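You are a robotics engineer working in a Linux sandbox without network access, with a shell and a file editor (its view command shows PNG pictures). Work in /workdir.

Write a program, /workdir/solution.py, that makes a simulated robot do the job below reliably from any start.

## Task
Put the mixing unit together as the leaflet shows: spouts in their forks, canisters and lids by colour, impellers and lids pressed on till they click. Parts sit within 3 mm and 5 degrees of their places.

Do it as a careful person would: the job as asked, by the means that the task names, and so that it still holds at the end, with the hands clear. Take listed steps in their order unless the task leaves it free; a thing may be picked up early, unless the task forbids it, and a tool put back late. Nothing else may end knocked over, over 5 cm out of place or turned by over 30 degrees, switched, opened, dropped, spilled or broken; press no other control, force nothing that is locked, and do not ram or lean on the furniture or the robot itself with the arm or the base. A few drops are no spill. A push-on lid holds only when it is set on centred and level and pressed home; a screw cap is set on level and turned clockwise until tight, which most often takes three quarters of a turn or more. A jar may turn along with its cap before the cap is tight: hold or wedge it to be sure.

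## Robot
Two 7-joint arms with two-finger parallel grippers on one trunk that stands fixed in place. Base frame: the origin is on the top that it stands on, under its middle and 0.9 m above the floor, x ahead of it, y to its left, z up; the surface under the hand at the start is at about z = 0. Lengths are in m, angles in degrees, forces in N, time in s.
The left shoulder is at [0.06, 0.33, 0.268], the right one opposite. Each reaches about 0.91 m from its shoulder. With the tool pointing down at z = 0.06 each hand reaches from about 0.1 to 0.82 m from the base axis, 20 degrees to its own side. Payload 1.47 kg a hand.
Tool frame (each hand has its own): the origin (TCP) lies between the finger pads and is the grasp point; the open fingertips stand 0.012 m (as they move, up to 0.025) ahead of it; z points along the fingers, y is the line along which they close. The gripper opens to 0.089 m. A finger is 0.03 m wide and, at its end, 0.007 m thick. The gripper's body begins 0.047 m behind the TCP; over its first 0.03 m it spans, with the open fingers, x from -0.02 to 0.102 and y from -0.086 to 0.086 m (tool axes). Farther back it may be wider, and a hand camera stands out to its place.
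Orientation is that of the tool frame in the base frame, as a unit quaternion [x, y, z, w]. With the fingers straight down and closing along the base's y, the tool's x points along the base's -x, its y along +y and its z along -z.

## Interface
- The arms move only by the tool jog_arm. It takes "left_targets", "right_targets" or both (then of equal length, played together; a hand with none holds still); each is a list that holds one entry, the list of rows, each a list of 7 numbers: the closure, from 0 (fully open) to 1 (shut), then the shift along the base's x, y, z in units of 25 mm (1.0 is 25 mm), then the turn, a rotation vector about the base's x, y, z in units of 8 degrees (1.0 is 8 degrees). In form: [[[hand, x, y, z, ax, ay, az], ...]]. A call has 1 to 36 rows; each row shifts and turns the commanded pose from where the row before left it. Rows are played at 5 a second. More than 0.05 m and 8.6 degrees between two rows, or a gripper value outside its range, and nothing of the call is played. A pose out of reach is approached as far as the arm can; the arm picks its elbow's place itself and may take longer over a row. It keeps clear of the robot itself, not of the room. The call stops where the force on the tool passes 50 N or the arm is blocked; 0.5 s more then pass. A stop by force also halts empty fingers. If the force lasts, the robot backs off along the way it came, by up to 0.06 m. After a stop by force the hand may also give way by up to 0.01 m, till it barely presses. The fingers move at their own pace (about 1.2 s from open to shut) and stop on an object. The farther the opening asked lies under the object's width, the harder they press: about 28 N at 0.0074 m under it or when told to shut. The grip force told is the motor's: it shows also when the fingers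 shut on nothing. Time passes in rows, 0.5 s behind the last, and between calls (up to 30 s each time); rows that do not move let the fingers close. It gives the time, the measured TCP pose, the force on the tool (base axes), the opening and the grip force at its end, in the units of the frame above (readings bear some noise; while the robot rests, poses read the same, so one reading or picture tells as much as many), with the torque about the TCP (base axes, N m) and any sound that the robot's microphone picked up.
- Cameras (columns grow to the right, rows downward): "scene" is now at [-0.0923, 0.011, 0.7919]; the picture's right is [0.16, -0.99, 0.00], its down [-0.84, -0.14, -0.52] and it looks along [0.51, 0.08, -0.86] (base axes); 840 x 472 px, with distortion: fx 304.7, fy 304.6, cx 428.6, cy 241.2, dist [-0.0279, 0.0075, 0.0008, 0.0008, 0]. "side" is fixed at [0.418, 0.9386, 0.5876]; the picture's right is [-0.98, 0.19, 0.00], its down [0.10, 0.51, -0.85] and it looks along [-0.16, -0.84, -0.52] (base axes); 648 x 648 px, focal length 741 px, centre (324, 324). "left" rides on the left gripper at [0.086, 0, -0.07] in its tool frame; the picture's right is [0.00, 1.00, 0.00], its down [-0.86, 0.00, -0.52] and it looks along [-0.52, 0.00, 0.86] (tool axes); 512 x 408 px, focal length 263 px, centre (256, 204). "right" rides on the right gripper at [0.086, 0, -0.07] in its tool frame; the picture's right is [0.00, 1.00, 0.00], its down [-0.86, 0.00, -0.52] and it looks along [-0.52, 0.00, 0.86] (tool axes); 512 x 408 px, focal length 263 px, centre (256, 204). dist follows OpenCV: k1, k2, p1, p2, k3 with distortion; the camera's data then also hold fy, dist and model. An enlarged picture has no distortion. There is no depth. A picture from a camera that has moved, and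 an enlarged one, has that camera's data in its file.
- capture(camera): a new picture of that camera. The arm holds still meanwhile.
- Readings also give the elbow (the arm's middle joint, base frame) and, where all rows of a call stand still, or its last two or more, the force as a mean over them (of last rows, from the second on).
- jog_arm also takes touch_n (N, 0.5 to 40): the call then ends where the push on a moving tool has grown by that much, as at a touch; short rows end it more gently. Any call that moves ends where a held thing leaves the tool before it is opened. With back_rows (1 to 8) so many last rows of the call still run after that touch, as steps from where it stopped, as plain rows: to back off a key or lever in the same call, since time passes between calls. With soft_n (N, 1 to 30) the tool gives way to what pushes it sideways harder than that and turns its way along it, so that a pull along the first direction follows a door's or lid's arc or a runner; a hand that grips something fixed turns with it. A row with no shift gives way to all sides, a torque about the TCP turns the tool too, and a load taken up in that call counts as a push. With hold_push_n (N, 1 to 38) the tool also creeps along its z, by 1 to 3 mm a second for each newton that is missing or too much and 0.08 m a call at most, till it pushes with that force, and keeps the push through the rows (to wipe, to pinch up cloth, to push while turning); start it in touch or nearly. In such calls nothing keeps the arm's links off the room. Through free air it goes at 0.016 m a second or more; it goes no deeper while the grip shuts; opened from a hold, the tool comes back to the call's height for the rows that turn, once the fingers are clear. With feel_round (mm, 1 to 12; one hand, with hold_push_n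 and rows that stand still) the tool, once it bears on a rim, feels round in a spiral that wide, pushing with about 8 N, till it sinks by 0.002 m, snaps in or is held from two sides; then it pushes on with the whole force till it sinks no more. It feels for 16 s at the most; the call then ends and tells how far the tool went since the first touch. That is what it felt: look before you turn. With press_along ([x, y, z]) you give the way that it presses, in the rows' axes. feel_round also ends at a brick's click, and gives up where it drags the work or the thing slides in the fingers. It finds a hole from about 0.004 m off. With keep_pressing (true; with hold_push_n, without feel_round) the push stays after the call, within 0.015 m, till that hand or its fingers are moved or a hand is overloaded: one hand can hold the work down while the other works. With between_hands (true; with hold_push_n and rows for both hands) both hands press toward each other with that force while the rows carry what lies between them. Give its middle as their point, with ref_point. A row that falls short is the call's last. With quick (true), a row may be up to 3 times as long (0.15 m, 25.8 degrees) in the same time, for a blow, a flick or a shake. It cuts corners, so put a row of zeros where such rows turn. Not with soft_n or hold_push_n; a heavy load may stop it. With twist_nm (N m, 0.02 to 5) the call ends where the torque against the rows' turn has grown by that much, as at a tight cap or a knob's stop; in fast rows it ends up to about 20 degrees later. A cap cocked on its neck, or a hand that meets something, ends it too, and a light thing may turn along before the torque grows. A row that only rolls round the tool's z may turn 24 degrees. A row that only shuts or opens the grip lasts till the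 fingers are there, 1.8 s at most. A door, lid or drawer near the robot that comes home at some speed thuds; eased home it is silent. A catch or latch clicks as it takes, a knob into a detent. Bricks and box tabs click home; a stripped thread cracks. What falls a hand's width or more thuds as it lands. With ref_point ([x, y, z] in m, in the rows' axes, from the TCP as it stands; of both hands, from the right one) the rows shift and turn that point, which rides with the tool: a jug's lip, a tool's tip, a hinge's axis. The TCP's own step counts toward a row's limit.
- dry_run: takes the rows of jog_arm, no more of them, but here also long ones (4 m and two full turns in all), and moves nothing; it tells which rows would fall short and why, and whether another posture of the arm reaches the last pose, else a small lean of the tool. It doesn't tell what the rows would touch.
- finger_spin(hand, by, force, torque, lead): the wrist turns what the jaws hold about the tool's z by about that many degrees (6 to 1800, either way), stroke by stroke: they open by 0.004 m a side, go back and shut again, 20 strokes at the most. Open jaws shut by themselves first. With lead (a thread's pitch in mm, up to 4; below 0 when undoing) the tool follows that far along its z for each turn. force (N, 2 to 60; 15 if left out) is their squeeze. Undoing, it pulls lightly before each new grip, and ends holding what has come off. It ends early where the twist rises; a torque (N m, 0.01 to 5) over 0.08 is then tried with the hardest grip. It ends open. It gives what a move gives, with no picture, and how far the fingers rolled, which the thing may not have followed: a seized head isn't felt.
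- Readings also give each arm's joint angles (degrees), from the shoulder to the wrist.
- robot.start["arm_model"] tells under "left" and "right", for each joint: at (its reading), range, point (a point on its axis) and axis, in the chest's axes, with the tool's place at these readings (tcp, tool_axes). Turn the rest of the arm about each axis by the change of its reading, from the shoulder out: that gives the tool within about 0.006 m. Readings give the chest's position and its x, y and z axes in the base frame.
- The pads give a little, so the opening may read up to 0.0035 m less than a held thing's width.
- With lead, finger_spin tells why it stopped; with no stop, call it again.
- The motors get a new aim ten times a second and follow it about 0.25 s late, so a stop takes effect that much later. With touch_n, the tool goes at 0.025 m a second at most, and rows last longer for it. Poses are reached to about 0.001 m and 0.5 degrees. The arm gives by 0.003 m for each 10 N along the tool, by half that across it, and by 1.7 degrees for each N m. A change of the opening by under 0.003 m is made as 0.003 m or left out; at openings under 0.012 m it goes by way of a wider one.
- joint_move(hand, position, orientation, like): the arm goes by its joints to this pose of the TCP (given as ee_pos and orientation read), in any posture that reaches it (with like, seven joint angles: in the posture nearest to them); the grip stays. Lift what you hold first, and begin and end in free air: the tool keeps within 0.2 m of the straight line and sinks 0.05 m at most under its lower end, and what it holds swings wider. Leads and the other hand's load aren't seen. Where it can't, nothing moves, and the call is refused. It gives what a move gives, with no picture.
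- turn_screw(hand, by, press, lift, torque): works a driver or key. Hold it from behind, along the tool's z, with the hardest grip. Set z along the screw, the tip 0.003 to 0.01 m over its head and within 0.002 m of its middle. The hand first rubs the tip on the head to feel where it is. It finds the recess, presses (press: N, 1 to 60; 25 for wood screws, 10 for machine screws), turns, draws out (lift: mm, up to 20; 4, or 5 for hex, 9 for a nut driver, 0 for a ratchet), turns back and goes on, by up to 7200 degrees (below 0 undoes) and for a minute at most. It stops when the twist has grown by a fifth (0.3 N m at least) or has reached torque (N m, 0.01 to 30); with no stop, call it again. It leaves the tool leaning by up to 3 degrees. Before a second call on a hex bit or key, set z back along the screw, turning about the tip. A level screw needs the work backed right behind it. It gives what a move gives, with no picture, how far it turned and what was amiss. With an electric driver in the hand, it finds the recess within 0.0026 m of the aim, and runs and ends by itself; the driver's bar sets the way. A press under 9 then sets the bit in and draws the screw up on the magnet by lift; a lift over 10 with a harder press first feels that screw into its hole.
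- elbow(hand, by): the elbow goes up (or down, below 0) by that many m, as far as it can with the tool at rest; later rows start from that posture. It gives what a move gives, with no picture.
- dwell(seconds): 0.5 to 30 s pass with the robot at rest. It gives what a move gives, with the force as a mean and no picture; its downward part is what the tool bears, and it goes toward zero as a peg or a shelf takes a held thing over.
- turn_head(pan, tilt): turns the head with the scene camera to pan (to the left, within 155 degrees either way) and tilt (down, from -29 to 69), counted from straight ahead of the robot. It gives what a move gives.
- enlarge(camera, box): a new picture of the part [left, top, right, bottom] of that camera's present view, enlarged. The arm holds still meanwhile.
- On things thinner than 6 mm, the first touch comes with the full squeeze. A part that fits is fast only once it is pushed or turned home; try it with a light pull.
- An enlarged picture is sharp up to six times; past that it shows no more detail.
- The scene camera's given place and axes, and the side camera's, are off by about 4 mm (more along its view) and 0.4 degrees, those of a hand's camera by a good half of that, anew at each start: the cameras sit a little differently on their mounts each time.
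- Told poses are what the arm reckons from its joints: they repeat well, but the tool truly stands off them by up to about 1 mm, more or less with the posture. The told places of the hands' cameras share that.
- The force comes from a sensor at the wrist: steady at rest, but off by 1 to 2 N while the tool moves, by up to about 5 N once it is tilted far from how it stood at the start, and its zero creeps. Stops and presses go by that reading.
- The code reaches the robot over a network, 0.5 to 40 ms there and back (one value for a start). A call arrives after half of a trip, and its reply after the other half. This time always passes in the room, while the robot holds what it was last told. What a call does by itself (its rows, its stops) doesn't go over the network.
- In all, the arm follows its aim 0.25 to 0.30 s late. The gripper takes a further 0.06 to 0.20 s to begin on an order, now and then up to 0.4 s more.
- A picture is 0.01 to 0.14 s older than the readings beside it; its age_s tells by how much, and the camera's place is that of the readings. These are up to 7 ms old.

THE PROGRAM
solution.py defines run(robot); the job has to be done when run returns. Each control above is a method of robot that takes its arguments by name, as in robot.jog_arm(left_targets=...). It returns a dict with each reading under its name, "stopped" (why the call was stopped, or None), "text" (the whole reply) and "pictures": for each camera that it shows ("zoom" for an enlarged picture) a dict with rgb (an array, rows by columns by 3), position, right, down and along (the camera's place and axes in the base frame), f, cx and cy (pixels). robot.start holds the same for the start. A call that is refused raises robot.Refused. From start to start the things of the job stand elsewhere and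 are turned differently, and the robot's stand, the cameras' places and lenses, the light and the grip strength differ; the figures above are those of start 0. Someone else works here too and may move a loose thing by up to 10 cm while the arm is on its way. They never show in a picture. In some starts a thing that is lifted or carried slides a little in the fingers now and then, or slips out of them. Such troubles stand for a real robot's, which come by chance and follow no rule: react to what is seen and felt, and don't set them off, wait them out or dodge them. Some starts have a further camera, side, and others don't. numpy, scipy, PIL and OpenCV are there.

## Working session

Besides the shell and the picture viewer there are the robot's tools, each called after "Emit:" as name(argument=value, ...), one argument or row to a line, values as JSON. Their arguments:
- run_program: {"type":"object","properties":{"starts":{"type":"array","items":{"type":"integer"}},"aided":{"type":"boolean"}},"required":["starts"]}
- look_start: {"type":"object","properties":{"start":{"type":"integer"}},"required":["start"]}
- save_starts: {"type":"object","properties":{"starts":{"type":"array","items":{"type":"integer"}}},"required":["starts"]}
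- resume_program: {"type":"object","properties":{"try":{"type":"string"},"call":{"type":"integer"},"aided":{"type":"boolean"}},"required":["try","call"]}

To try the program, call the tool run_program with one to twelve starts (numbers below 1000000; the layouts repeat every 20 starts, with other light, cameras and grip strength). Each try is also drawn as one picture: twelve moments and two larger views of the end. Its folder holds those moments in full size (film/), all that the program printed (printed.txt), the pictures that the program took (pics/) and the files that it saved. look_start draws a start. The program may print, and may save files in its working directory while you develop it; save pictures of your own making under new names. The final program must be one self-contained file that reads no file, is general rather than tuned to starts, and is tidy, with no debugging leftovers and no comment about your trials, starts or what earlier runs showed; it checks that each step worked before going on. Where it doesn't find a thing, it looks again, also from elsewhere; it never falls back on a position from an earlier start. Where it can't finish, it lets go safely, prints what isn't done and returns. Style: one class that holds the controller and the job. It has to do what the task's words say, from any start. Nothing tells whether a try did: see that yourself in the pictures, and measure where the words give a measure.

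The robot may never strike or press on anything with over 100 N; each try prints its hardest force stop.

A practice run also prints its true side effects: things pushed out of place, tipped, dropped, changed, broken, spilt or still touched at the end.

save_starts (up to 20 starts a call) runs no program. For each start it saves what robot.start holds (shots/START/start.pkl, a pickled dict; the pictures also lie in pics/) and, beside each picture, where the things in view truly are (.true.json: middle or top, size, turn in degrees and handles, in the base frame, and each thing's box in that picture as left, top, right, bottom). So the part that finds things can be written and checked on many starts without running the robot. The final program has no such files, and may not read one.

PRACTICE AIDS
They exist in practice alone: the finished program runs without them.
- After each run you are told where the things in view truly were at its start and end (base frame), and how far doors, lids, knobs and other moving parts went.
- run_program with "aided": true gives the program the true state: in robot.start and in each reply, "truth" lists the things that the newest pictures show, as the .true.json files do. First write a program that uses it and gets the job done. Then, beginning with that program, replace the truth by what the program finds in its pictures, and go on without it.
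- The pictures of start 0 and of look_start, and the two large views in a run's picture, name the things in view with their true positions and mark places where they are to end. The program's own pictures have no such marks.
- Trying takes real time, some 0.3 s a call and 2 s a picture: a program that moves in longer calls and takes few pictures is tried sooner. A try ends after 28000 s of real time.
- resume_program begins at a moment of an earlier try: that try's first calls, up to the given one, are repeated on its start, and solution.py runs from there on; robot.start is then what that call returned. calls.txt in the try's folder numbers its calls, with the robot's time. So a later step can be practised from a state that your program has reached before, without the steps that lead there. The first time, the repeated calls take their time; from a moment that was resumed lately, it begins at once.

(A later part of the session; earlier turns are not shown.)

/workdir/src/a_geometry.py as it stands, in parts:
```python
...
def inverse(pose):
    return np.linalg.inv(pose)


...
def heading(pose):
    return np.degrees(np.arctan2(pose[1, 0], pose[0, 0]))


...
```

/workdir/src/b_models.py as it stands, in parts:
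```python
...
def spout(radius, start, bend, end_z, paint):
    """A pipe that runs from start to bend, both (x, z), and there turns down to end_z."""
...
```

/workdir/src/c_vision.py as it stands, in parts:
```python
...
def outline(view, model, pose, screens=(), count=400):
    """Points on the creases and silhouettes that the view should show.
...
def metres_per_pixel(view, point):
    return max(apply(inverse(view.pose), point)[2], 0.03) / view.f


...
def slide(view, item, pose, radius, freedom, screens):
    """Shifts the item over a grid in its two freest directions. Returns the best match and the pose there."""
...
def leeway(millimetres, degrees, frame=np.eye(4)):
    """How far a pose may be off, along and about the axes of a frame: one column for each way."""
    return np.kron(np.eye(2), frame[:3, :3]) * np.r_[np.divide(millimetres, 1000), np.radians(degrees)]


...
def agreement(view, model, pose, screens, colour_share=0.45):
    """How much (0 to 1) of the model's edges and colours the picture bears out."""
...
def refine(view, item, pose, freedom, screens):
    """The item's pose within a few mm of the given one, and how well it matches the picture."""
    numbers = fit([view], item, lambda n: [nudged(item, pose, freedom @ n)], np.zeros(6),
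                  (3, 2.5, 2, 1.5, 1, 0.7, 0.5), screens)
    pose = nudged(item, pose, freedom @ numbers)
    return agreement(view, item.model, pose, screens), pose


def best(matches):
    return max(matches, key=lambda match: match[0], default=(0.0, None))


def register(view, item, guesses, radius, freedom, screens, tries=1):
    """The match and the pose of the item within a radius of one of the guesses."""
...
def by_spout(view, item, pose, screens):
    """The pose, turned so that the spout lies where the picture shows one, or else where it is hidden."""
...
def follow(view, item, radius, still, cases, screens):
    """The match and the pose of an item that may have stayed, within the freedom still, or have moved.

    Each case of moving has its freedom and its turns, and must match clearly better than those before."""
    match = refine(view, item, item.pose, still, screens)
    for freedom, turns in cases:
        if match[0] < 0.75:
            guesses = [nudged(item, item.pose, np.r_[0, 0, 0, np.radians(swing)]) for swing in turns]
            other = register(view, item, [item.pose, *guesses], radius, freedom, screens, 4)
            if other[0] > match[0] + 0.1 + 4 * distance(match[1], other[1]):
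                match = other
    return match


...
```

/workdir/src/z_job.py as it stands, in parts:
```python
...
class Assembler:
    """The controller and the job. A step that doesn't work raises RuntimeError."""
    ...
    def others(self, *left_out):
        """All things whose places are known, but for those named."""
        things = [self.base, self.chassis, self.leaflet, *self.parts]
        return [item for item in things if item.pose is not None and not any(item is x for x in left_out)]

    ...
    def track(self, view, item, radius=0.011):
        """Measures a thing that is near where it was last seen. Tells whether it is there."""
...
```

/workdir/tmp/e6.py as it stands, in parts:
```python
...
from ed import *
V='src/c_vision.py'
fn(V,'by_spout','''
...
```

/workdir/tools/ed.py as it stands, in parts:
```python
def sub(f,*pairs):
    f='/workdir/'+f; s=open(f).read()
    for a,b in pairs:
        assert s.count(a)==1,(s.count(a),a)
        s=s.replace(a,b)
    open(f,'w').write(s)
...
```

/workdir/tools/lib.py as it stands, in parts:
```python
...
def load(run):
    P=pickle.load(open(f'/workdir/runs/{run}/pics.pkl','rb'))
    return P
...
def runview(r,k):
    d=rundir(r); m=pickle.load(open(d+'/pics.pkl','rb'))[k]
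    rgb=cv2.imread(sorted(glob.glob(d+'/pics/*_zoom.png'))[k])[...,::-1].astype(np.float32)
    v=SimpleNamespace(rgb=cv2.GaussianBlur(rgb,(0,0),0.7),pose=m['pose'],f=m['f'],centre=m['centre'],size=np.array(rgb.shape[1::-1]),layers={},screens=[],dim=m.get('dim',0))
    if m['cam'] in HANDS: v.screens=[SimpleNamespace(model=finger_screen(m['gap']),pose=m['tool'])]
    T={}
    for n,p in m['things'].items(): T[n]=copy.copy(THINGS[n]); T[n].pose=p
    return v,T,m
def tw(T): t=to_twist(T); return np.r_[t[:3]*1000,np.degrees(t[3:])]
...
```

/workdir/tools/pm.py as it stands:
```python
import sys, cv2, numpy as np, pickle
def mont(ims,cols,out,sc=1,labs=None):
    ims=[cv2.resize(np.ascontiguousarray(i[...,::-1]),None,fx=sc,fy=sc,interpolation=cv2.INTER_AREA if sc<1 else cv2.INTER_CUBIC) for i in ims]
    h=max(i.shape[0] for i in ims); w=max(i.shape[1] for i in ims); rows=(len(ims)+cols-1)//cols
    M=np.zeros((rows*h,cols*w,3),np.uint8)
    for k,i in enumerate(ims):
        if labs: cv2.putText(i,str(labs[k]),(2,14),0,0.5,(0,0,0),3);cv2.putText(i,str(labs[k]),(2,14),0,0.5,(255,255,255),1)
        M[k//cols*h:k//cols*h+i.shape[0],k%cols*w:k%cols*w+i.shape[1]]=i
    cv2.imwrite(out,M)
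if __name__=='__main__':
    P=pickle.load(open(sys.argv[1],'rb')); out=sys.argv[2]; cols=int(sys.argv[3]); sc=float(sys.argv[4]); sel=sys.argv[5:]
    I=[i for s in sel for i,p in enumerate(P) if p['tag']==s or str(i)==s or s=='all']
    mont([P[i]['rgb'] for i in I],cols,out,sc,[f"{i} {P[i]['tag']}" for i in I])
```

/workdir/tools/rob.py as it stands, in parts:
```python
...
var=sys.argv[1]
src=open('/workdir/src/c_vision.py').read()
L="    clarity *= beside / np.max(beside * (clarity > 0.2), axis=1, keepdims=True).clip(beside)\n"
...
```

```bash
cd /workdir && cat tools/rp.sh tools/sl.sh tools/t16.py tools/replay.py tools/build.sh tools/devhook.py tools/drop.py tools/sum.sh; ls runs
```

```text
#!/bin/bash
# rp.sh "runsA" "runsB" [a=>b...]: two replays in parallel, merged table
cd /workdir/tools; export OMP_NUM_THREADS=1; a=$1; b=$2; shift 2
OUT=a python replay.py "$@" $a & OUT=b python replay.py "$@" $b; wait; python replay.py
#!/bin/bash
cd /workdir/tools; export OMP_NUM_THREADS=1
OUT=a python sl.py "$@" 021_start44 021_start48 020_start2 & OUT=b python sl.py "$@" 021_start51 021_start53 020_start9; wait; python sl.py
# still vs moved scores for held pans
from lib import *
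for d in sorted(glob.glob('/workdir/runs/02[234]_*')):
    r=os.path.basename(d)
    if not os.path.exists(d+'/pics.pkl'): continue
    P=load(r); out=[]
    for k,m in enumerate(P):
        if m['held']=='pan' and m['fits']:
            v,T,m=runview(r,k); it=T.pop('pan'); scr=list(T.values()); tool=m['tool']
            still, free = leeway((0.2, 0.3, 0), (0, 0, 0), tool), leeway((4, 0.3, 4), (0.3, 2, 0), tool)
            a=refine(v,it,it.pose,still,scr)[0]; b=[refine(v,it,it.pose@at(0,y),free,scr)[0] for y in (-8,0,8)]
            out.append(f'{k}[{(inverse(tool)@it.pose)[0,3]*1000:.0f}] {a:.2f} '+'/'.join(f'{x:.2f}'[2:] for x in b))
    print(r[1:3]+r[9:],' | '.join(out))
# replay.py [a=>b ...] runs... : re-run calibration + tracking on recorded pictures, errors against the true layout
import os
from lib import *
src=''.join(open(f).read() for f in sorted(glob.glob('/workdir/src/*.py')))
for sub in sys.argv[1:]:
    if '=>' in sub: a,b=sub.split('=>'); assert a in src,a; src=src.replace(a,b)
exec(src)
_f=follow; last={}
def follow(view,item,radius,still,*a):
    r=_f(view,item,radius,still,*a); last.update(s=r[0],p=r[1],v=view,it=item); return r
R={}; V=os.environ.get('V'); K=os.environ.get('KIND','')
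def note(key,e,r,k): 
    R.setdefault(key,[]).append((e,last['s'],f'{r.split("start")[-1]}:{k}'))
    if R[key][-1][2] in os.environ.get('SHOW','').split(',') and ('sup' in key)==bool(os.environ.get('SUP')): pickle.dump((overlay(last['v'],[(last['it'].model,last['p'])],1,400),f"{key} {r}:{k} {last['s']:.2f}"),open(f'/workdir/tmp/rs_{r}_{k}.pkl','wb'))
    if V: print(key,r,k,e.round(1),f"{last['s']:.2f}")
for r in [a for a in sys.argv[1:] if '=>' not in a]:
    n=int(r.split('start')[-1]); P=pickle.load(open(rundir(r)+'/pics.pkl','rb')); L=layout(n%20); tr=[t for t in L if t.kind=='chassis'][0].pose
    A=Assembler(SimpleNamespace(start=pickle.load(open(f'/workdir/shots/{n%20}/start.pkl','rb')))); by={t.name:t for t in [A.chassis,A.leaflet,*A.parts]}
    def view(k):
        v,T,m=runview(r,k); v.pose=m['tool']@CAMERA@A.correction[m['cam']]; A.hand=m['cam']; A.tool=lambda h=None:m['tool']; return v,m
    cf=f'/workdir/tmp/cal_{os.path.basename(rundir(r))}.pkl'
    if os.path.exists(cf) and not os.environ.get('CAL'): A.correction,A.chassis.pose=pickle.load(open(cf,'rb'))
    else:
      for h in HANDS:
        vs=[];S=[]
        for k in [k for k,m in enumerate(P) if m['step'].startswith('calibrate') and m['cam']==h][-3:]:
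            v,m=view(k); A.chassis.pose=tr@at(3,-3); A.track(v,A.chassis,0.025); vs.append(v); S.append(A.chassis.pose); note('cal view',tw(inverse(tr)@last['p'])/10,r,k)
        s,A.correction[h],A.chassis.pose=camera_error(vs,A.chassis,S,[A.base]); last['s']=s; note('cal',tw(inverse(tr)@A.chassis.pose),r,h[0])
      pickle.dump((A.correction,A.chassis.pose),open(cf,'wb'))
    true=None; done=set(); ch=A.chassis.pose
    for k,m in enumerate(P):
        st,_,name=m['step'].partition(' ')
        if st not in('plan','approach','take','bring') or K not in name: continue
        v,m=view(k); part=by[name]; A.held=None; A.chassis.pose=ch
        for q in A.parts:
            q.mounted=A.parts.index(q)<A.parts.index(part) if False else [x.name for x in A.parts].index(q.name)<[x.name for x in A.parts].index(name)
            q.pose=q.below.pose@q.seat if q.mounted else (m['things'].get(q.name) if q is not part else part.pose)
        F=turn('z',heading(m['tool']))[:3,:3]
        def err(p,t,rep): return np.r_[F.T@(p-t)[:3,3]*1000,np.degrees(np.arccos(min(1,p[:3,2]@t[:3,2]))),wrap(heading(p)-heading(t),rep) if rep else 0]
        if st!='bring' and not m['held']:
            c=[t for t in L if t.kind==part.kind and distance(t.pose,m['things'][name])<0.012]; true=c[0].pose if c and id(c[0]) not in done else None
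            if true is None: continue
            done.add(id(c[0])); p=m['things'][name]; part.pose=shift(p[0,3],p[1,3],0.004)@turn('z',heading(p))
            A.track(v,part); note(part.kind+' hover',err(last['p'],true,part.repeat),r,k); nb=0
        elif true is None: continue
        elif st!='bring':
            v.dim=0.7; A.track(v,part,0.004); e=err(last['p'],true,part.repeat); A.hold=hold0=inverse(m['tool'])@part.pose; e[1]=hold0[1,3]*1000; note(part.kind+' grip',e,r,k)
        elif nb<2:
            nb+=1; A.held=part; part.pose=m['tool']@A.hold; A.track(v,part); note(part.kind+' held',err(last['p'],m['tool']@hold0,part.repeat),r,k)
            t=part.below.pose; A.track(v,part.below,0.005); note(part.kind+' sup',err(last['p'],t,part.below.repeat),r,k)
if os.environ.get('OUT'): pickle.dump(R,open(f"/workdir/tmp/rp_{os.environ['OUT']}.pkl",'wb')); R={}
elif len(sys.argv)==1:
    I=[pickle.load(open(f,'rb')) for f in sorted(glob.glob('/workdir/tmp/rs_*.pkl'))]; os.system('rm -f /workdir/tmp/rs_*')
    if I: mont([i[0] for i in I],3,'/workdir/tmp/m.png',1,[i[1] for i in I])
    for o in 'ab':
        for key,E in pickle.load(open(f'/workdir/tmp/rp_{o}.pkl','rb')).items(): R.setdefault(key,[]).extend(E)
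for key,E in sorted(R.items()):
    e=np.array([x[0] for x in E]); s=np.array([x[1] for x in E])
    print(f'{key:15s} n{len(e):3d} med',np.median(e[:,:2],0).round(1),'sd',e[:,:2].std(0).round(1),f's {np.median(s):.2f} min {s.min():.2f}@{E[s.argmin()][2]}',*[f'{x[2]}{x[0].round(1).tolist()}'.replace(' ','') for x in E if np.linalg.norm(x[0][:3])>float(os.environ.get('TH',1.8)) or np.abs(x[0][3:]).max()>2.5][:3])
#!/bin/bash
# build.sh [final]: concatenates src into solution.py (with dev hooks unless 'final')
cd /workdir
if [ "$1" = final ]; then cat src/*.py > solution.py; else cat src/*.py tools/devhook.py $1 > solution.py; fi
python -c "
import solution
solution.make_parts(solution.make_chassis()); solution.make_robot_base(); print('built')"; rm -rf __pycache__


# ---- DEV HOOKS
import pickle, time, traceback
_LOG=open('log.txt','w'); _PICS=[]; _A=[None]
def _log(*a): print(*a,file=_LOG,flush=True)
def _f(T): 
    t=to_twist(T); return '['+' '.join(f'{v:.1f}' for v in np.r_[t[:3]*1000,np.degrees(t[3:])])+']'
def _p(T): return f'({T[0,3]*1000:.1f},{T[1,3]*1000:.1f},{T[2,3]*1000:.1f} h{heading(T):.1f} t{min(tilt(T),180-tilt(T)):.1f})'
class _Robot:
    def __init__(s,r):
        s._r=r; s.start=dict(r.start); s.Refused=r.Refused; s.n=0
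        if 'scene' not in s.start['pictures']: s.start['pictures']={c:r.capture(camera=c)['pictures'][c] for c in ('scene','left','right')}
    def __getattr__(s,name):
        def call(**k):
            s.n+=1
            try: r=getattr(s._r,name)(**k)
            except Exception as e: _log(f'  #{s.n}',name,'REFUSED',e); raise
            A=_A[0]; h=A.hand; s.truth=r.get('truth')
            known=('ee_pos','orientation','wrist_','finger_','joint angles','elbow','chest','head pan','pictures','text','time','stopped','truth','joints allow','taken','mean force')
            ex={a:b for a,b in r.items() if not any(w in a for w in known)}
            o={a:(len(b[0]) if 'targets' in a else b) for a,b in k.items()}
            if 'time' in r and h: _log(f'  #{s.n} t{r["time"]}',name,*[f'{a}={b}' for a,b in o.items()],np.round(np.array(r[h+'_ee_pos'])*1000,1).tolist(),'F',r[h+'_wrist_force'],'g',r[h+'_finger_gap'],'J',np.round(r[h+'_joint angles']).astype(int).tolist(),(r['stopped'] or '').replace('the force on the tool changed by as much as was asked','TOUCH')[:150].split('; the commanded')[0],ex or '')
            elif name=='dry_run' and any('short' in a for a in ex): _log(f'  #{s.n} dry',str(ex)[:260])
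            return r
        return call
_follow,_discover=follow,discover
_depth=[0]
def follow(view,item,*a):
    r=_follow(view,item,*a)
    _log(f'    reg {item.name} {r[0]:.2f} d',_f(inverse(item.pose)@r[1])); _PICS[view.k]['fits'].append((item.name,r[0],r[1]))
    return r
def discover(view,item,*a,**k):
    _depth[0]+=1; t=time.process_time(); r=_discover(view,item,*a,**k); _depth[0]-=1
    if r[0]>0.25: _log(f'    disc {item.name} {r[0]:.2f}',_p(r[1]),f'{time.process_time()-t:.1f}s'); _PICS[view.k]['fits'].append((item.name,r[0],r[1]))
    return r
_tumble=tumble
def tumble(views,item,screens,middle):
    t=time.process_time(); r=_tumble(views,item,screens,middle)
    _log(f'    tumble {item.name} seed',(middle*1000).round().tolist(),f'ev {r[0]:.0f} {r[1]:.2f}',_p(r[2]),f'T{tilt(r[2]):.0f} {time.process_time()-t:.1f}s')
    for v in views: _PICS[v.k]['fits'].append((item.name,r[1],r[2]))
    return r
class _Dev(Assembler):
    def look(s,camera=None,*a,**k):
        v=super().look(camera,*a,**k); v.k=len(_PICS); cam=camera or s.hand
        _PICS.append(dict(n=s.robot.n,cam=cam,pose=v.pose,f=v.f,centre=v.centre,tool=s.tool(),gap=s.gap(),things={i.name:i.pose for i in s.others()},fits=[],held=s.held.name if s.held else None,step=s._step,truth=s.robot.truth))
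        _log(f'  #{s.robot.n} pic {v.k} {cam} f{v.f:.0f}'); return v
def _wrap(name):
    def f(s,*a,**k):
        lab=name+' '+' '.join(x.name for x in a if hasattr(x,'name')); _log(lab.upper() if name=='mount' else ' '+lab,s.hand); s._step=lab
        try: r=getattr(Assembler,name)(s,*a,**k)
        except RuntimeError as e:
            if not hasattr(e,'logged'): _log(' !!',e); e.logged=1
            raise
        if name=='approach': _log('    pick',s.hand,_p(r),'polar',np.round(polar(s.hand,r),2))
        if name=='take': _log('    lean',round(180-tilt(s.hold)))
        if name=='examine':
            for t in s.robot.truth or []:
                if a[0].kind in t['name'].split()[-1] and np.linalg.norm(np.array(t['centre'])-a[1])<0.06: _log('    TRUE',t['centre'],'yaw',t.get('yaw'),'tilt',t.get('tilt'),'mine',None if a[0].pose is None else middle_of(a[0],a[0].pose).round(4).tolist())
        if name=='calibrate': _log('    corr',_f(s.correction[s.hand]),'chassis',_p(s.chassis.pose))
        if name=='insert': _log('    height',round(s.height_over(a[1])*1000,2))
        if name=='press': _log('    proud',round(getattr(s,'proud',0)*1000,2))
        return r
    setattr(_Dev,name,f)
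for _n in 'stocktake overview calibrate scan approach take bring insert let_go mount press recover set_down hunt examine inspect drag'.split():
    if hasattr(Assembler,_n): _wrap(_n)
def run(robot):
    t=time.time(); _A[0]=A=_Dev(_Robot(robot)); A._step=''
    try: A.run()
    except Exception: _log(traceback.format_exc()); print('CRASH')
    finally:
        pickle.dump(_PICS,open('pics.pkl','wb')); _log('END mounted',sum(p.mounted for p in A.parts),'sim',A.state['time'],'real',round(time.time()-t),'cpu',round(time.process_time()))

# ---- DEV: own drops (opens the fingers in mid carry)
_KINDS=None; _P=0.4
_bring=_Dev.bring
def _dropbring(s,part,seat):
    if not hasattr(s,'_rng'): s._rng=np.random.default_rng(int(abs(s.robot.start['pictures']['scene']['position'][0])*1e5)+_SALT); s._done=set()
    if part.name not in s._done:
        s._done.add(part.name)
        if s._rng.random()<_P and (_KINDS is None or part.kind in _KINDS):
            top=max(apply(i.pose,i.corners)[:,2].max() for i in s.others(part,s.base,s.leaflet))
            way=s.rows(s.route(s.over(seat,max(top+0.015-(part.below.pose@seat)[2,3],0.05))))[1]
            k=int(s._rng.integers(0,len(way)))
            s.move(way[:k+1]); s.held=None; s.opening[s.hand]=s.gap()+0.008
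            s.move(way[k:k+3]); s.set_opening(0)
            _log(' DROP',part.name,_p(part.pose)); raise RuntimeError('DROPPED')
    return _bring(s,part,seat)
_Dev.bring=_dropbring
_SALT=0
#!/bin/bash
# sum.sh runprefix: setbacks and end line per start
for d in /workdir/runs/$1_*; do echo "== ${d##*start} $(tail -1 $d/log.txt) | $(grep -v '^Not mounted' $d/printed.txt | cut -c1-70 | uniq -c | sed 's/^ *//' | head -${2:-7} | tr '\n' ';')"; done
002_start0
003_start5
004_start5
005_start16
006_start20
006_start22
006_start23
006_start26
006_start29
006_start31
006_start33
006_start39
007_start5
008_start5
009_start5
010_start5
011_start5
012_start5
013_start5
014_start5
015_start5
016_start5
017_start5
018_start5
019_start0
019_start16
019_start5
020_start0
020_start13
020_start19
020_start2
020_start7
020_start9
021_start40
021_start41
021_start43
021_start44
021_start46
021_start47
021_start48
021_start50
021_start51
021_start53
021_start58
021_start59
022_start60
022_start61
022_start63
022_start64
022_start66
022_start67
022_start70
022_start72
022_start74
022_start75
022_start77
022_start79
023_start60
023_start61
023_start63
023_start66
023_start74
023_start79
024_start60
024_start63
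024_start64
024_start66
024_start67
024_start70
024_start72
024_start79
025_start60
026_start60
```

```bash
cd /workdir && cp -r src tmp/src_026 && cd tools && python - <<'E'
from ed import *
sub('/workdir/src/c_vision.py' if False else 'c_vision.py',
("""            other = register(view, item, [item.pose, *guesses], radius, freedom, screens, 4)
""","""            other = best([refine(view, item, item.pose, freedom, screens),
                          register(view, item, [item.pose, *guesses], radius, freedom, screens, 4)])
"""))
E
cat ed.py; grep -n "other = best" -A2 ../src/c_vision.py; cat sl.py
```

```text
def sub(f,*pairs):
    f='/workdir/'+f; s=open(f).read()
    for a,b in pairs:
        assert s.count(a)==1,(s.count(a),a)
        s=s.replace(a,b)
    open(f,'w').write(s)
import re
def fn(f,name,new):
    """replace the def called name (any indent) by new"""
    f='/workdir/'+f; s=open(f).read()
    m=list(re.finditer(r'^( *)def '+name+r'\(.*\n(?:(?:\1 +.*)?\n)*?(?=\n*(?:^(?!\1 )[ ]*\S|\Z))',s,re.M))
    assert len(m)>=1,name
    m=m[0]; open(f,'w').write(s[:m.start()]+(new.strip('\n')+'\n' if new.strip() else '')+(s[m.end():] if new.strip() else s[m.end():].lstrip('\n')))
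# sl.py [a=>b] runs: in-hand tracking from perturbed starting holds
import os
from lib import *
src=''.join(open(f).read() for f in sorted(glob.glob('/workdir/src/*.py')))
for sub in sys.argv[1:]:
    if '=>' in sub: a,b=sub.split('=>'); assert a in src,a; src=src.replace(a,b)
exec(src); R={}; ims=[]; labs=[]
for r in [a for a in sys.argv[1:] if '=>' not in a]:
    n=int(r.split('start')[-1]); P=pickle.load(open(rundir(r)+'/pics.pkl','rb')); rng=np.random.default_rng(n)
    A=Assembler(SimpleNamespace(start=pickle.load(open(f'/workdir/shots/{n%20}/start.pkl','rb')))); by={t.name:t for t in A.parts}
    corr=pickle.load(open(f'/workdir/tmp/cal_{os.path.basename(rundir(r))}.pkl','rb'))[0]; done=set()
    for k,m in enumerate(P):
        st,_,name=m['step'].partition(' ')
        if st!='bring' or name in done or (os.environ.get('CLOSE') and P[k-1]['step']!=m['step']) or os.environ.get('KIND','') not in name: continue
        done.add(name); v,T,m=runview(r,k); tool=m['tool']; v.pose=tool@CAMERA@corr[m['cam']]; A.hand=m['cam']; A.tool=lambda h=None:tool
        for p in A.parts: p.pose=None
        part=A.held=by[name]; part.pose=T[name].pose; A.track(v,part); A.track(v,part); ref=part.pose
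        if agreement(v,part.model,ref,[])<0.5: continue
        for j in range(2):
            d=rng.uniform(-1,1,3)*(0.009,0.009,np.radians(20))*(0.6 if part.kind=='impeller' else 1); part.pose=tool@from_twist([d[0],0,d[1],0,d[2],0])@inverse(tool)@ref
            t=time.time(); ok=A.track(v,part); e=inverse(ref)@part.pose
            if f'{n}:{k}' in os.environ.get('SHOW','').split(','): ims.append(overlay(v,[(part.model,part.pose if j else ref)],1,400)); labs.append(f'{n}:{k} {agreement(v,part.model,part.pose if j else ref,[]):.2f} sl {slide(v,part,part.pose if j else ref,0.022,leeway((4,.3,4),(0,0,0),tool),[])[0]:.2f}'); mont(ims,4,'/workdir/tmp/m.png',0.8,labs)
            R.setdefault(part.kind,[]).append((np.hypot(*e[:2,3])*1000+99*(not ok),abs(e[2,3])*1000,tilt(e),time.time()-t,n,k))
if os.environ.get('OUT'): pickle.dump(R,open(f"/workdir/tmp/sl_{os.environ['OUT']}.pkl",'wb'))
else:
    for o in 'ab':
        for key,E in pickle.load(open(f'/workdir/tmp/sl_{o}.pkl','rb')).items(): R.setdefault(key,[]).extend(E)
    for key,E in R.items():
        E=np.array(E); bad=E[(E[:,0]>1.5)|(E[:,1]>2)|(E[:,2]>3)]
        print(f'{key:9s} n{len(E)} bad {len(bad)} med',np.median(E[:,:4],0).round(1),*[f'{b[4]:.0f}:{b[5]:.0f}({b[0]:.1f},{b[1]:.1f},{b[2]:.0f})' for b in bad[np.argsort(-bad[:,0])][:4]])Traceback (most recent call last):
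  File "<stdin>", line 2, in <module>
  File "/workdir/tools/ed.py", line 2, in sub
    f='/workdir/'+f; s=open(f).read()
                       ~~~~^^^
FileNotFoundError: [Errno 2] No such file or directory: '/workdir/c_vision.py'
```

```bash
cd /workdir && ls tmp/src_026 && diff -r src tmp/src_026 && echo same; time tools/sl.sh
```

```text
a_geometry.py
b_models.py
c_vision.py
z_job.py
same
impeller  n24 bad 12 med [0.3 0.5 2.9 0.3] 9:30(3.0,0.3,15) 51:22(2.0,0.2,9) 53:29(2.0,1.0,7) 53:29(1.7,1.1,5)
chamber   n24 bad 0 med [0.2 0.1 0.2 1.2]
funnel    n24 bad 0 med [0.1 0.1 0.1 0.8]
cover     n24 bad 0 med [0.2 0.1 0.2 0.7]
canister  n24 bad 0 med [0.1 0.  0.1 0.8]
lid       n24 bad 0 med [0.2 0.2 0.2 0.7]
pan       n10 bad 1 med [0.1 0.1 0.1 0.8] 51:12(8.2,0.1,0)
real	1m49.549s
user	3m28.577s
sys	0m0.493s
```

```bash
cd /workdir/tools && python - <<'E'
from ed import *
sub('src/c_vision.py',
("""            other = register(view, item, [item.pose, *guesses], radius, freedom, screens, 4)
""","""            other = best([refine(view, item, item.pose, freedom, screens),
                          register(view, item, [item.pose, *guesses], radius, freedom, screens, 4)])
"""))
E
grep -n "other = best" -A2 ../src/c_vision.py; ./sl.sh; ./rp.sh "022_start60 022_start63 022_start64 022_start66" "022_start67 022_start70 022_start72 022_start75"
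```

```text
304:            other = best([refine(view, item, item.pose, freedom, screens),
305-                          register(view, item, [item.pose, *guesses], radius, freedom, screens, 4)])
306-            if other[0] > match[0] + 0.1 + 4 * distance(match[1], other[1]):
impeller  n24 bad 11 med [0.3 0.4 2.7 0.3] 51:22(2.0,0.2,9) 53:29(2.0,1.0,7) 53:29(1.7,1.1,5) 48:22(1.6,0.7,4)
chamber   n24 bad 0 med [0.2 0.1 0.2 1.2]
funnel    n24 bad 0 med [0.1 0.1 0.1 0.8]
cover     n24 bad 0 med [0.1 0.1 0.1 0.7]
canister  n24 bad 0 med [0.1 0.  0.  0.9]
lid       n24 bad 0 med [0.2 0.2 0.1 0.7]
pan       n10 bad 1 med [0.1 0.1 0.1 0.8] 51:12(8.2,0.1,0)
cal             n 16 med [-0.  -0.1] sd [0.3 0.2] s 0.80 min 0.71@72:r
cal view        n 48 med [0. 0.] sd [0.2 0.1] s 0.72 min 0.40@64:6
canister hover  n 16 med [-0.2  0.1] sd [1.1 0.6] s 0.86 min 0.04@67:56 67:56[3.9,1.4,0.0,0.0,1.5]
chamber hover   n 16 med [-0.8  0.2] sd [0.5 0.4] s 0.84 min 0.75@63:26 64:29[-1.8,-1.0,0.0,0.0,0.1]
cover hover     n 16 med [0.1 0. ] sd [0.3 0.2] s 0.80 min 0.71@70:55
funnel hover    n 16 med [0.  0.1] sd [0.3 0.2] s 0.84 min 0.59@72:41
impeller hover  n 16 med [0.1 0.1] sd [0.5 0.2] s 0.77 min 0.74@66:16
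lid hover       n 16 med [0.2 0.1] sd [0.4 0.3] s 0.92 min 0.78@67:74 72:71[1.2,0.3,1.6,1.8,0.5]
pan hover       n  8 med [0.1 0. ] sd [0.3 0.2] s 0.80 min 0.57@66:11
```

```bash
cd /workdir/tools && cat lib.py | head -70; cat > t17.py <<'E'
# t17.py runs...: re-run track() on every held picture from the recorded prior; list where the result differs from the recorded one
from lib import *
exec(open('/workdir/src/z_job.py').read())
for r in sys.argv[1:]:
    n=int(r.split('start')[-1]); P=load(r)
    A=Assembler(SimpleNamespace(start=pickle.load(open(f'/workdir/shots/{n%20}/start.pkl','rb')))); by={t.name:t for t in [A.chassis,A.leaflet,*A.parts]}
    out=[]
    for k,m in enumerate(P):
        if not m['held'] or not m['fits']: continue
        v,T,m=runview(r,k); A.hand=m['cam']; A.tool=lambda h=None:m['tool']
        for nm,t in by.items(): t.pose=m['things'].get(nm)
        part=A.held=by[m['held']]; p0=part.pose; A.track(v,part)
        s=agreement(v,part.model,part.pose,A.others(part)); old=m['fits'][0]
        nxt=P[k+1]['things'].get(part.name) if k+1<len(P) and P[k+1]['held'] else None
        rec=m['tool']@inverse(P[k+1]['tool'])@nxt if nxt is not None else old[2]
        d=tw(inverse(rec)@part.pose)
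        if np.abs(d[:3]).max()>0.7 or np.abs(d[3:]).max()>1: out.append(f'{k} {part.kind} old {old[1]:.2f} new {s:.2f} d{d.round(1).tolist()}')
    print(r,*out,sep='\n   ')
E
export OMP_NUM_THREADS=1; python t17.py 024_start60 024_start67 022_start60 022_start63 022_start64 022_start66 > /tmp/a.txt & python t17.py 022_start67 022_start70 022_start72 022_start75 022_start77 022_start61 022_start74 > /tmp/b.txt; wait; cat /tmp/a.txt /tmp/b.txt
```

```text
import pickle,sys,glob,json,time,os
sys.path.insert(0,'/workdir/tools')
for _f in sorted(glob.glob('/workdir/src/[a-y]_*.py')): exec(compile(open(_f).read(),_f,'exec'))
from pm import mont
np.set_printoptions(suppress=True,precision=2,linewidth=160)
def toolpose(st,h):
    T=shift(*st[h+'_ee_pos']); T[:3,:3]=Rotation.from_quat(st[h+'_orientation']).as_matrix(); return T
def overlay(view,items,sc=1,count=600):
    im=cv2.resize(np.clip(view.rgb,0,255).astype(np.uint8),None,fx=sc,fy=sc,interpolation=cv2.INTER_CUBIC)
    for k,(m,T) in enumerate(items):
        p=outline(view,m,T,[SimpleNamespace(model=it[0],pose=it[1]) for j,it in enumerate(items) if j!=k],count).points
        for u in (project(view,p)+0.5)*sc-0.5: 
            x,y=int(round(u[0])),int(round(u[1])); im[y,x]=(255,0,255)
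            if sc>1.2: im[y:y+2,x:x+2]=(255,0,255)
    return im
KIND={'mixer chassis':lambda:make_chassis(),'mixer drip pan':make_pan,'blue whipper chamber':make_chamber,'white mixer funnel':make_funnel,'black steam cover':make_cover,
 'green tea canister':lambda:make_canister('green'),'brown coffee canister':lambda:make_canister('brown'),'red impeller':make_impeller,'green canister lid':lambda:make_lid('green'),'brown canister lid':lambda:make_lid('brown')}
_M={}
import copy
def true_items(truth):
    out=[]
    for t in truth:
        if t['name'] not in KIND: continue
        if t['name'] not in _M: _M[t['name']]=KIND[t['name']]()
        it=copy.copy(_M[t['name']]); it.name=t['name']
        back={'chamber':0.0205,'canister':0.0245}.get(it.kind,0)
        it.pose=shift(t['centre'][0],t['centre'][1],t['foot_top_z'][0])@turn('z',t['yaw']-90)@shift(-back)
        out.append(it)
    return out
def load(run):
    P=pickle.load(open(f'/workdir/runs/{run}/pics.pkl','rb'))
    return P
def alltruth(P,upto=None):
    T={}
    for p in P[:upto]:
        for t in p.get('truth',[]): T[t['name'],tuple(t['centre'])]=t
    return list(T.values())
def hview(p,corr=np.eye(4)):
    v=make_view(p); v.pose=v.pose@corr
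    if p['cam'] in HANDS: v.screens=[SimpleNamespace(model=finger_screen(p['st'][p['cam']+'_finger_gap']),pose=toolpose(p['st'],p['cam']))]
    return v
_C=make_chassis(); THINGS={t.name:t for t in [make_robot_base(),_C,make_leaflet(),*make_parts(_C)]}
def rundir(r): return sorted(glob.glob(f'/workdir/runs/*_start{r}'))[-1] if str(r).isdigit() else f'/workdir/runs/{r}'
def runview(r,k):
    d=rundir(r); m=pickle.load(open(d+'/pics.pkl','rb'))[k]
    rgb=cv2.imread(sorted(glob.glob(d+'/pics/*_zoom.png'))[k])[...,::-1].astype(np.float32)
    v=SimpleNamespace(rgb=cv2.GaussianBlur(rgb,(0,0),0.7),pose=m['pose'],f=m['f'],centre=m['centre'],size=np.array(rgb.shape[1::-1]),layers={},screens=[],dim=m.get('dim',0))
    if m['cam'] in HANDS: v.screens=[SimpleNamespace(model=finger_screen(m['gap']),pose=m['tool'])]
    T={}
    for n,p in m['things'].items(): T[n]=copy.copy(THINGS[n]); T[n].pose=p
    return v,T,m
def tw(T): t=to_twist(T); return np.r_[t[:3]*1000,np.degrees(t[3:])]
def layout(i):
    T={}
    for f in glob.glob(f'/workdir/shots/{i}/pics/*.true.json'):
        for t in json.load(open(f))['things']: T[(t['name'],tuple(t['centre']))]=t
    return true_items(T.values())
024_start60
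   44 pan old 0.77 new 0.82 d[-0.1, 8.4, 0.6, -1.2, -0.0, -0.0]
024_start67
   43 chamber old 0.61 new 0.73 d[0.0, -0.0, 0.0, 0.0, -0.0, 6.2]
   44 chamber old 0.60 new 0.72 d[-0.0, 0.0, -0.0, 0.0, -0.0, 6.2]
   45 chamber old 0.66 new 0.85 d[0.0, 0.1, -0.0, 0.1, -0.0, 8.9]
   46 chamber old 0.58 new 0.72 d[0.0, 0.1, -0.0, 0.2, -0.0, 9.2]
   47 chamber old 0.55 new 0.78 d[0.0, -0.1, -0.0, -0.3, 0.0, 14.7]
022_start60
022_start63
   30 chamber old 0.60 new 0.57 d[-0.0, 0.0, 0.0, 0.0, 0.0, 175.6]
   35 chamber old 0.52 new 0.61 d[-0.0, 0.0, -0.0, 0.0, -0.0, 51.6]
022_start64
   31 chamber old 0.60 new 0.71 d[0.0, -0.0, 0.0, -0.0, 0.0, 4.7]
   32 chamber old 0.57 new 0.66 d[-0.0, -0.0, -0.0, -0.0, 0.0, 4.0]
022_start66
022_start67
022_start70
022_start72
022_start75
022_start77
022_start61
   23 impeller old 0.75 new 0.75 d[0.2, 0.1, -0.4, 0.5, -2.8, -0.0]
022_start74
   39 chamber old 0.63 new 0.70 d[-0.0, -0.0, -0.0, -0.0, 0.0, 3.8]
```

```bash
cd /workdir/tools && cat show.py; grep -n "pic 2[6-9] \|pic 3[0-7] " -A3 ../runs/022_start63/log.txt | grep -v jog_arm | cut -c1-150; python show.py 3 0.7 022_start63:29,30,31,34,35,36
```

```text
from lib import *
# show.py cols scale run:k[,k..] ...   (overlay of fitted things; suffix r = raw)
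ims=[];labs=[]
for a in sys.argv[3:]:
    r,ks=a.split(':')
    for k in ks.split(','):
        v,T,m=runview(r,int(k.rstrip('r')))
        F={n:(s,p) for n,s,p in m['fits']} if not k.endswith('r') else {}
        ims.append(overlay(v,[(THINGS[n].model,p) for n,(s,p) in F.items()],float(sys.argv[2]),450)); labs.append(f"{r}:{k} {m['step']}")
mont(ims,int(sys.argv[1]),'/workdir/tmp/m.png',1,labs)
185:  #119 pic 26 left f503
186-    reg tea chamber 0.76 d [0.6 -0.0 0.0 0.0 0.0 -0.5]
187-    pick left (274.7,-64.8,46.6 h0.2 t0.0) polar [  0.45 -61.46  61.64]
--
190:  #122 pic 27 left f386
191-    reg tea chamber 0.77 d [0.6 0.4 0.0 0.0 0.0 0.3]
193- bring tea chamber left
--
195:  #127 pic 28 left f269
196-    reg tea chamber 0.82 d [0.0 -0.0 -0.0 -0.0 -0.0 0.0]
197-    reg chassis 0.75 d [0.2 -0.1 0.0 0.0 0.0 0.1]
199:  #129 pic 29 left f336
200-    reg tea chamber 0.68 d [0.1 -0.0 -0.0 -0.0 -0.0 0.0]
201-    reg chassis 0.33 d [1.2 0.2 0.0 0.0 0.0 0.3]
202- insert tea chamber left
--
209:  #134 pic 30 left f269
210-    reg tea chamber 0.60 d [0.0 -0.0 -0.0 -0.0 0.0 -0.0]
212- let_go  left
--
219:  #141 pic 31 left f506
220-    reg tea chamber 0.85 d [0.9 0.4 0.1 0.1 -0.3 -94.7]
222:  #144 pic 32 left f506
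223-    reg tea chamber 0.84 d [0.3 -0.7 0.0 0.0 0.0 0.5]
224-    pick left (274.6,443.0,46.3 h-94.3 t0.3) polar [   0.24   27.45 -121.71]
--
227:  #147 pic 33 left f386
228-    reg tea chamber 0.67 d [0.4 -0.1 -0.0 0.0 0.0 0.0]
230- bring tea chamber left
--
232:  #152 pic 34 left f269
233-    reg tea chamber 0.78 d [0.0 -0.0 0.0 0.0 0.0 0.1]
234-    reg chassis 0.78 d [-0.9 -0.4 0.0 0.0 0.0 -0.2]
--
241:  #158 pic 35 left f269
242-    reg tea chamber 0.52 d [-0.0 0.0 -0.0 -0.0 -0.0 0.0]
244- let_go  left
--
250:  #164 pic 36 left f269
251-    reg chassis 0.79 d [-0.5 0.2 0.0 0.0 0.0 -0.1]
252-    reg tea chamber 0.68 d [0.3 -0.8 0.0 0.0 0.0 0.1]
253-    reg coffee chamber 0.80 d [-1.1 -0.1 0.0 0.0 0.0 0.6]
--
263:  #167 pic 37 left f269
264-MOUNT TEA CHAMBER left
265- take tea chamber left
266- approach tea chamber left
```

View /workdir/tmp/m.png

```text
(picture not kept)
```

```bash
cd /workdir/tools; cat > t18.py <<'E'
# t18.py runs...: all chamber/canister track() calls where by_spout proposes a big turn
from lib import *
for r in sys.argv[1:]:
    P=load(r)
    for k,m in enumerate(P):
        if m['step'].split()[0] not in ('approach','take','bring','set_down','let_go','mount','scan') : continue
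        for nm,s,p in m['fits']:
            if ('chamber' in nm or 'canister' in nm) and nm in m['things'] and s>0.33 and (m['step'].endswith(nm) or m['step'].split()[0] in('scan','let_go')):
                v,T,_=runview(r,k); it=T.pop(nm); scr=list(T.values())
                t=by_spout(v,it,p,scr); a=heading(inverse(p)@t)
                if abs(a)>11:
                    still=leeway((0.2,0.3,0),(0,0,1.9),m['tool']) if m['held'] else leeway((5,5,0),(0,0,3))
                    o=refine(v,it,t,still,scr)
                    ev=[slide(v,it.spout,q,0.001,np.eye(6),scr)[0] for q in (p,t)]
                    sh=[outline(v,it.spout.model,q,scr).length*metres_per_pixel(v,p[:3,3]) for q in (p,t)]
                    sp=[agreement(v,it.spout.model,q,scr) for q in (p,o[1])]
                    print(r[1:3]+r[9:],k,m['step'].split()[0],it.kind,'H' if m['held'] else '-',f'turn {a:.0f} agree {s:.2f}->{o[0]:.2f} ev {ev[0]:.2f}->{ev[1]:.2f} shown {sh[0]:.3f}->{sh[1]:.3f} sp {sp[0]:.2f}->{sp[1]:.2f}')
E
export OMP_NUM_THREADS=1; python t18.py $(cd ../runs; ls -d 022_*) > /tmp/a.txt & python t18.py $(cd ../runs; ls -d 023_* 024_* | grep -v 024_start66) > /tmp/b.txt; wait; cat /tmp/a.txt /tmp/b.txt
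```

```text
2263 29 bring chamber H turn -80 agree 0.68->0.58 ev 0.00->0.94 shown 0.005->0.011 sp 0.00->0.00
2263 30 set_down chamber H turn 176 agree 0.60->0.57 ev 0.04->1.30 shown 0.027->0.042 sp 0.00->0.08
2263 34 bring chamber H turn -152 agree 0.78->0.61 ev 0.00->0.68 shown 0.006->0.079 sp 0.00->0.16
2263 35 set_down chamber H turn 52 agree 0.52->0.61 ev -0.09->1.04 shown 0.080->0.047 sp 0.01->0.17
2263 36 scan chamber - turn 100 agree 0.68->0.72 ev 0.00->1.92 shown 0.019->0.061 sp 0.00->0.64
2266 33 let_go chamber - turn -148 agree 0.87->0.79 ev 0.00->3.56 shown 0.000->0.073 sp 0.00->0.43
2270 32 approach chamber - turn 84 agree 0.79->0.69 ev 0.00->0.64 shown 0.005->0.034 sp 0.00->0.09
2272 27 approach chamber - turn 132 agree 0.82->0.79 ev 0.00->4.09 shown 0.000->0.079 sp 0.00->0.56
2272 30 let_go chamber - turn -152 agree 0.87->0.81 ev 0.00->3.12 shown 0.000->0.066 sp 0.00->0.46
2272 35 let_go chamber - turn -172 agree 0.85->0.79 ev 0.00->3.52 shown 0.000->0.073 sp 0.00->0.48
2274 26 scan chamber - turn -72 agree 0.75->0.81 ev 0.00->1.68 shown 0.015->0.053 sp 0.00->0.76
2363 138 approach canister - turn -180 agree 0.46->0.35 ev 0.00->3.65 shown 0.000->0.109 sp 0.00->0.14
2363 139 approach canister - turn -180 agree 0.46->0.37 ev 0.00->3.44 shown 0.000->0.109 sp 0.00->0.20
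2363 149 approach canister - turn -180 agree 0.44->0.39 ev 0.00->3.61 shown 0.000->0.107 sp 0.00->0.21
2363 199 approach canister - turn -180 agree 0.74->0.68 ev 0.10->3.39 shown 0.027->0.084 sp 0.26->0.39
2363 200 approach canister - turn -180 agree 0.59->0.44 ev 0.00->4.10 shown 0.000->0.099 sp 0.00->0.25
2363 201 approach canister - turn -180 agree 0.63->0.43 ev 0.00->4.15 shown 0.000->0.100 sp 0.00->0.23
2363 221 approach canister - turn -180 agree 0.46->0.32 ev 0.00->4.39 shown 0.005->0.093 sp 0.00->0.20
2366 14 scan chamber - turn -68 agree 0.82->0.90 ev 0.00->2.22 shown 0.017->0.045 sp 0.00->0.00
2366 61 let_go chamber - turn -168 agree 0.83->0.79 ev 0.00->3.70 shown 0.000->0.072 sp 0.00->0.48
2374 70 bring chamber H turn -120 agree 0.84->0.58 ev 0.00->0.67 shown 0.000->0.083 sp 0.00->0.14
2374 71 set_down chamber H turn 40 agree 0.53->0.67 ev 0.66->0.79 shown 0.082->0.060 sp 0.07->0.18
2460 23 scan canister - turn -180 agree 0.58->0.66 ev 0.00->1.75 shown 0.000->0.067 sp 0.00->0.54
2467 47 set_down chamber H turn 16 agree 0.55->0.78 ev 0.32->3.70 shown 0.081->0.082 sp 0.02->0.60
```

```bash
cd /workdir/tools && python show.py 4 0.62 022_start66:33 022_start72:27,30,35 023_start66:61,14 023_start63:138,199
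```

```text
(no output)
```

View /workdir/tmp/m.png

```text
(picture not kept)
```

```bash
cd /workdir/tools && sed -e 's/if abs(a)>11:/if abs(a)<=11 and slide(v,it.spout,t,0.001,np.eye(6),scr)[0]<1.5 and outline(v,it.spout.model,t,scr).length*metres_per_pixel(v,p[:3,3])>=0.03:/' t18.py > t19.py; export OMP_NUM_THREADS=1; python t19.py $(cd ../runs; ls -d 022_*) > /tmp/a.txt & python t19.py $(cd ../runs; ls -d 023_* 024_* | grep -v 024_start66) > /tmp/b.txt; wait; cat /tmp/a.txt /tmp/b.txt | cut -c1-110 | head -50
```

```text
2374 63 scan canister - turn 0 agree 0.78->0.79 ev 1.37->1.37 shown 0.052->0.052 sp 0.00->0.00
2374 72 scan canister - turn -0 agree 0.81->0.80 ev 1.43->1.43 shown 0.052->0.052 sp 0.00->0.00
2374 89 scan canister - turn 0 agree 0.81->0.80 ev 1.45->1.45 shown 0.052->0.052 sp 0.00->0.00
2460 23 scan canister - turn -0 agree 0.79->0.78 ev 1.45->1.45 shown 0.032->0.032 sp 0.00->0.00
2460 32 scan canister - turn -0 agree 0.75->0.75 ev 1.47->1.47 shown 0.030->0.030 sp 0.00->0.00
2460 75 scan canister - turn -0 agree 0.76->0.76 ev 1.35->1.35 shown 0.034->0.034 sp 0.00->0.00
2472 20 scan canister - turn 0 agree 0.60->0.64 ev 1.33->1.33 shown 0.048->0.048 sp 0.00->0.00
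2472 21 scan chamber - turn 0 agree 0.51->0.51 ev 1.49->1.49 shown 0.037->0.037 sp 0.00->0.00
2472 29 scan chamber - turn -0 agree 0.55->0.54 ev 1.43->1.43 shown 0.031->0.031 sp 0.00->0.00
2472 39 scan canister - turn 0 agree 0.67->0.68 ev 1.46->1.46 shown 0.048->0.048 sp 0.00->0.00
2472 59 scan chamber - turn 0 agree 0.57->0.56 ev 1.38->1.38 shown 0.031->0.031 sp 0.00->0.00
2472 86 scan canister - turn -0 agree 0.62->0.63 ev 1.46->1.46 shown 0.048->0.048 sp 0.00->0.00
```

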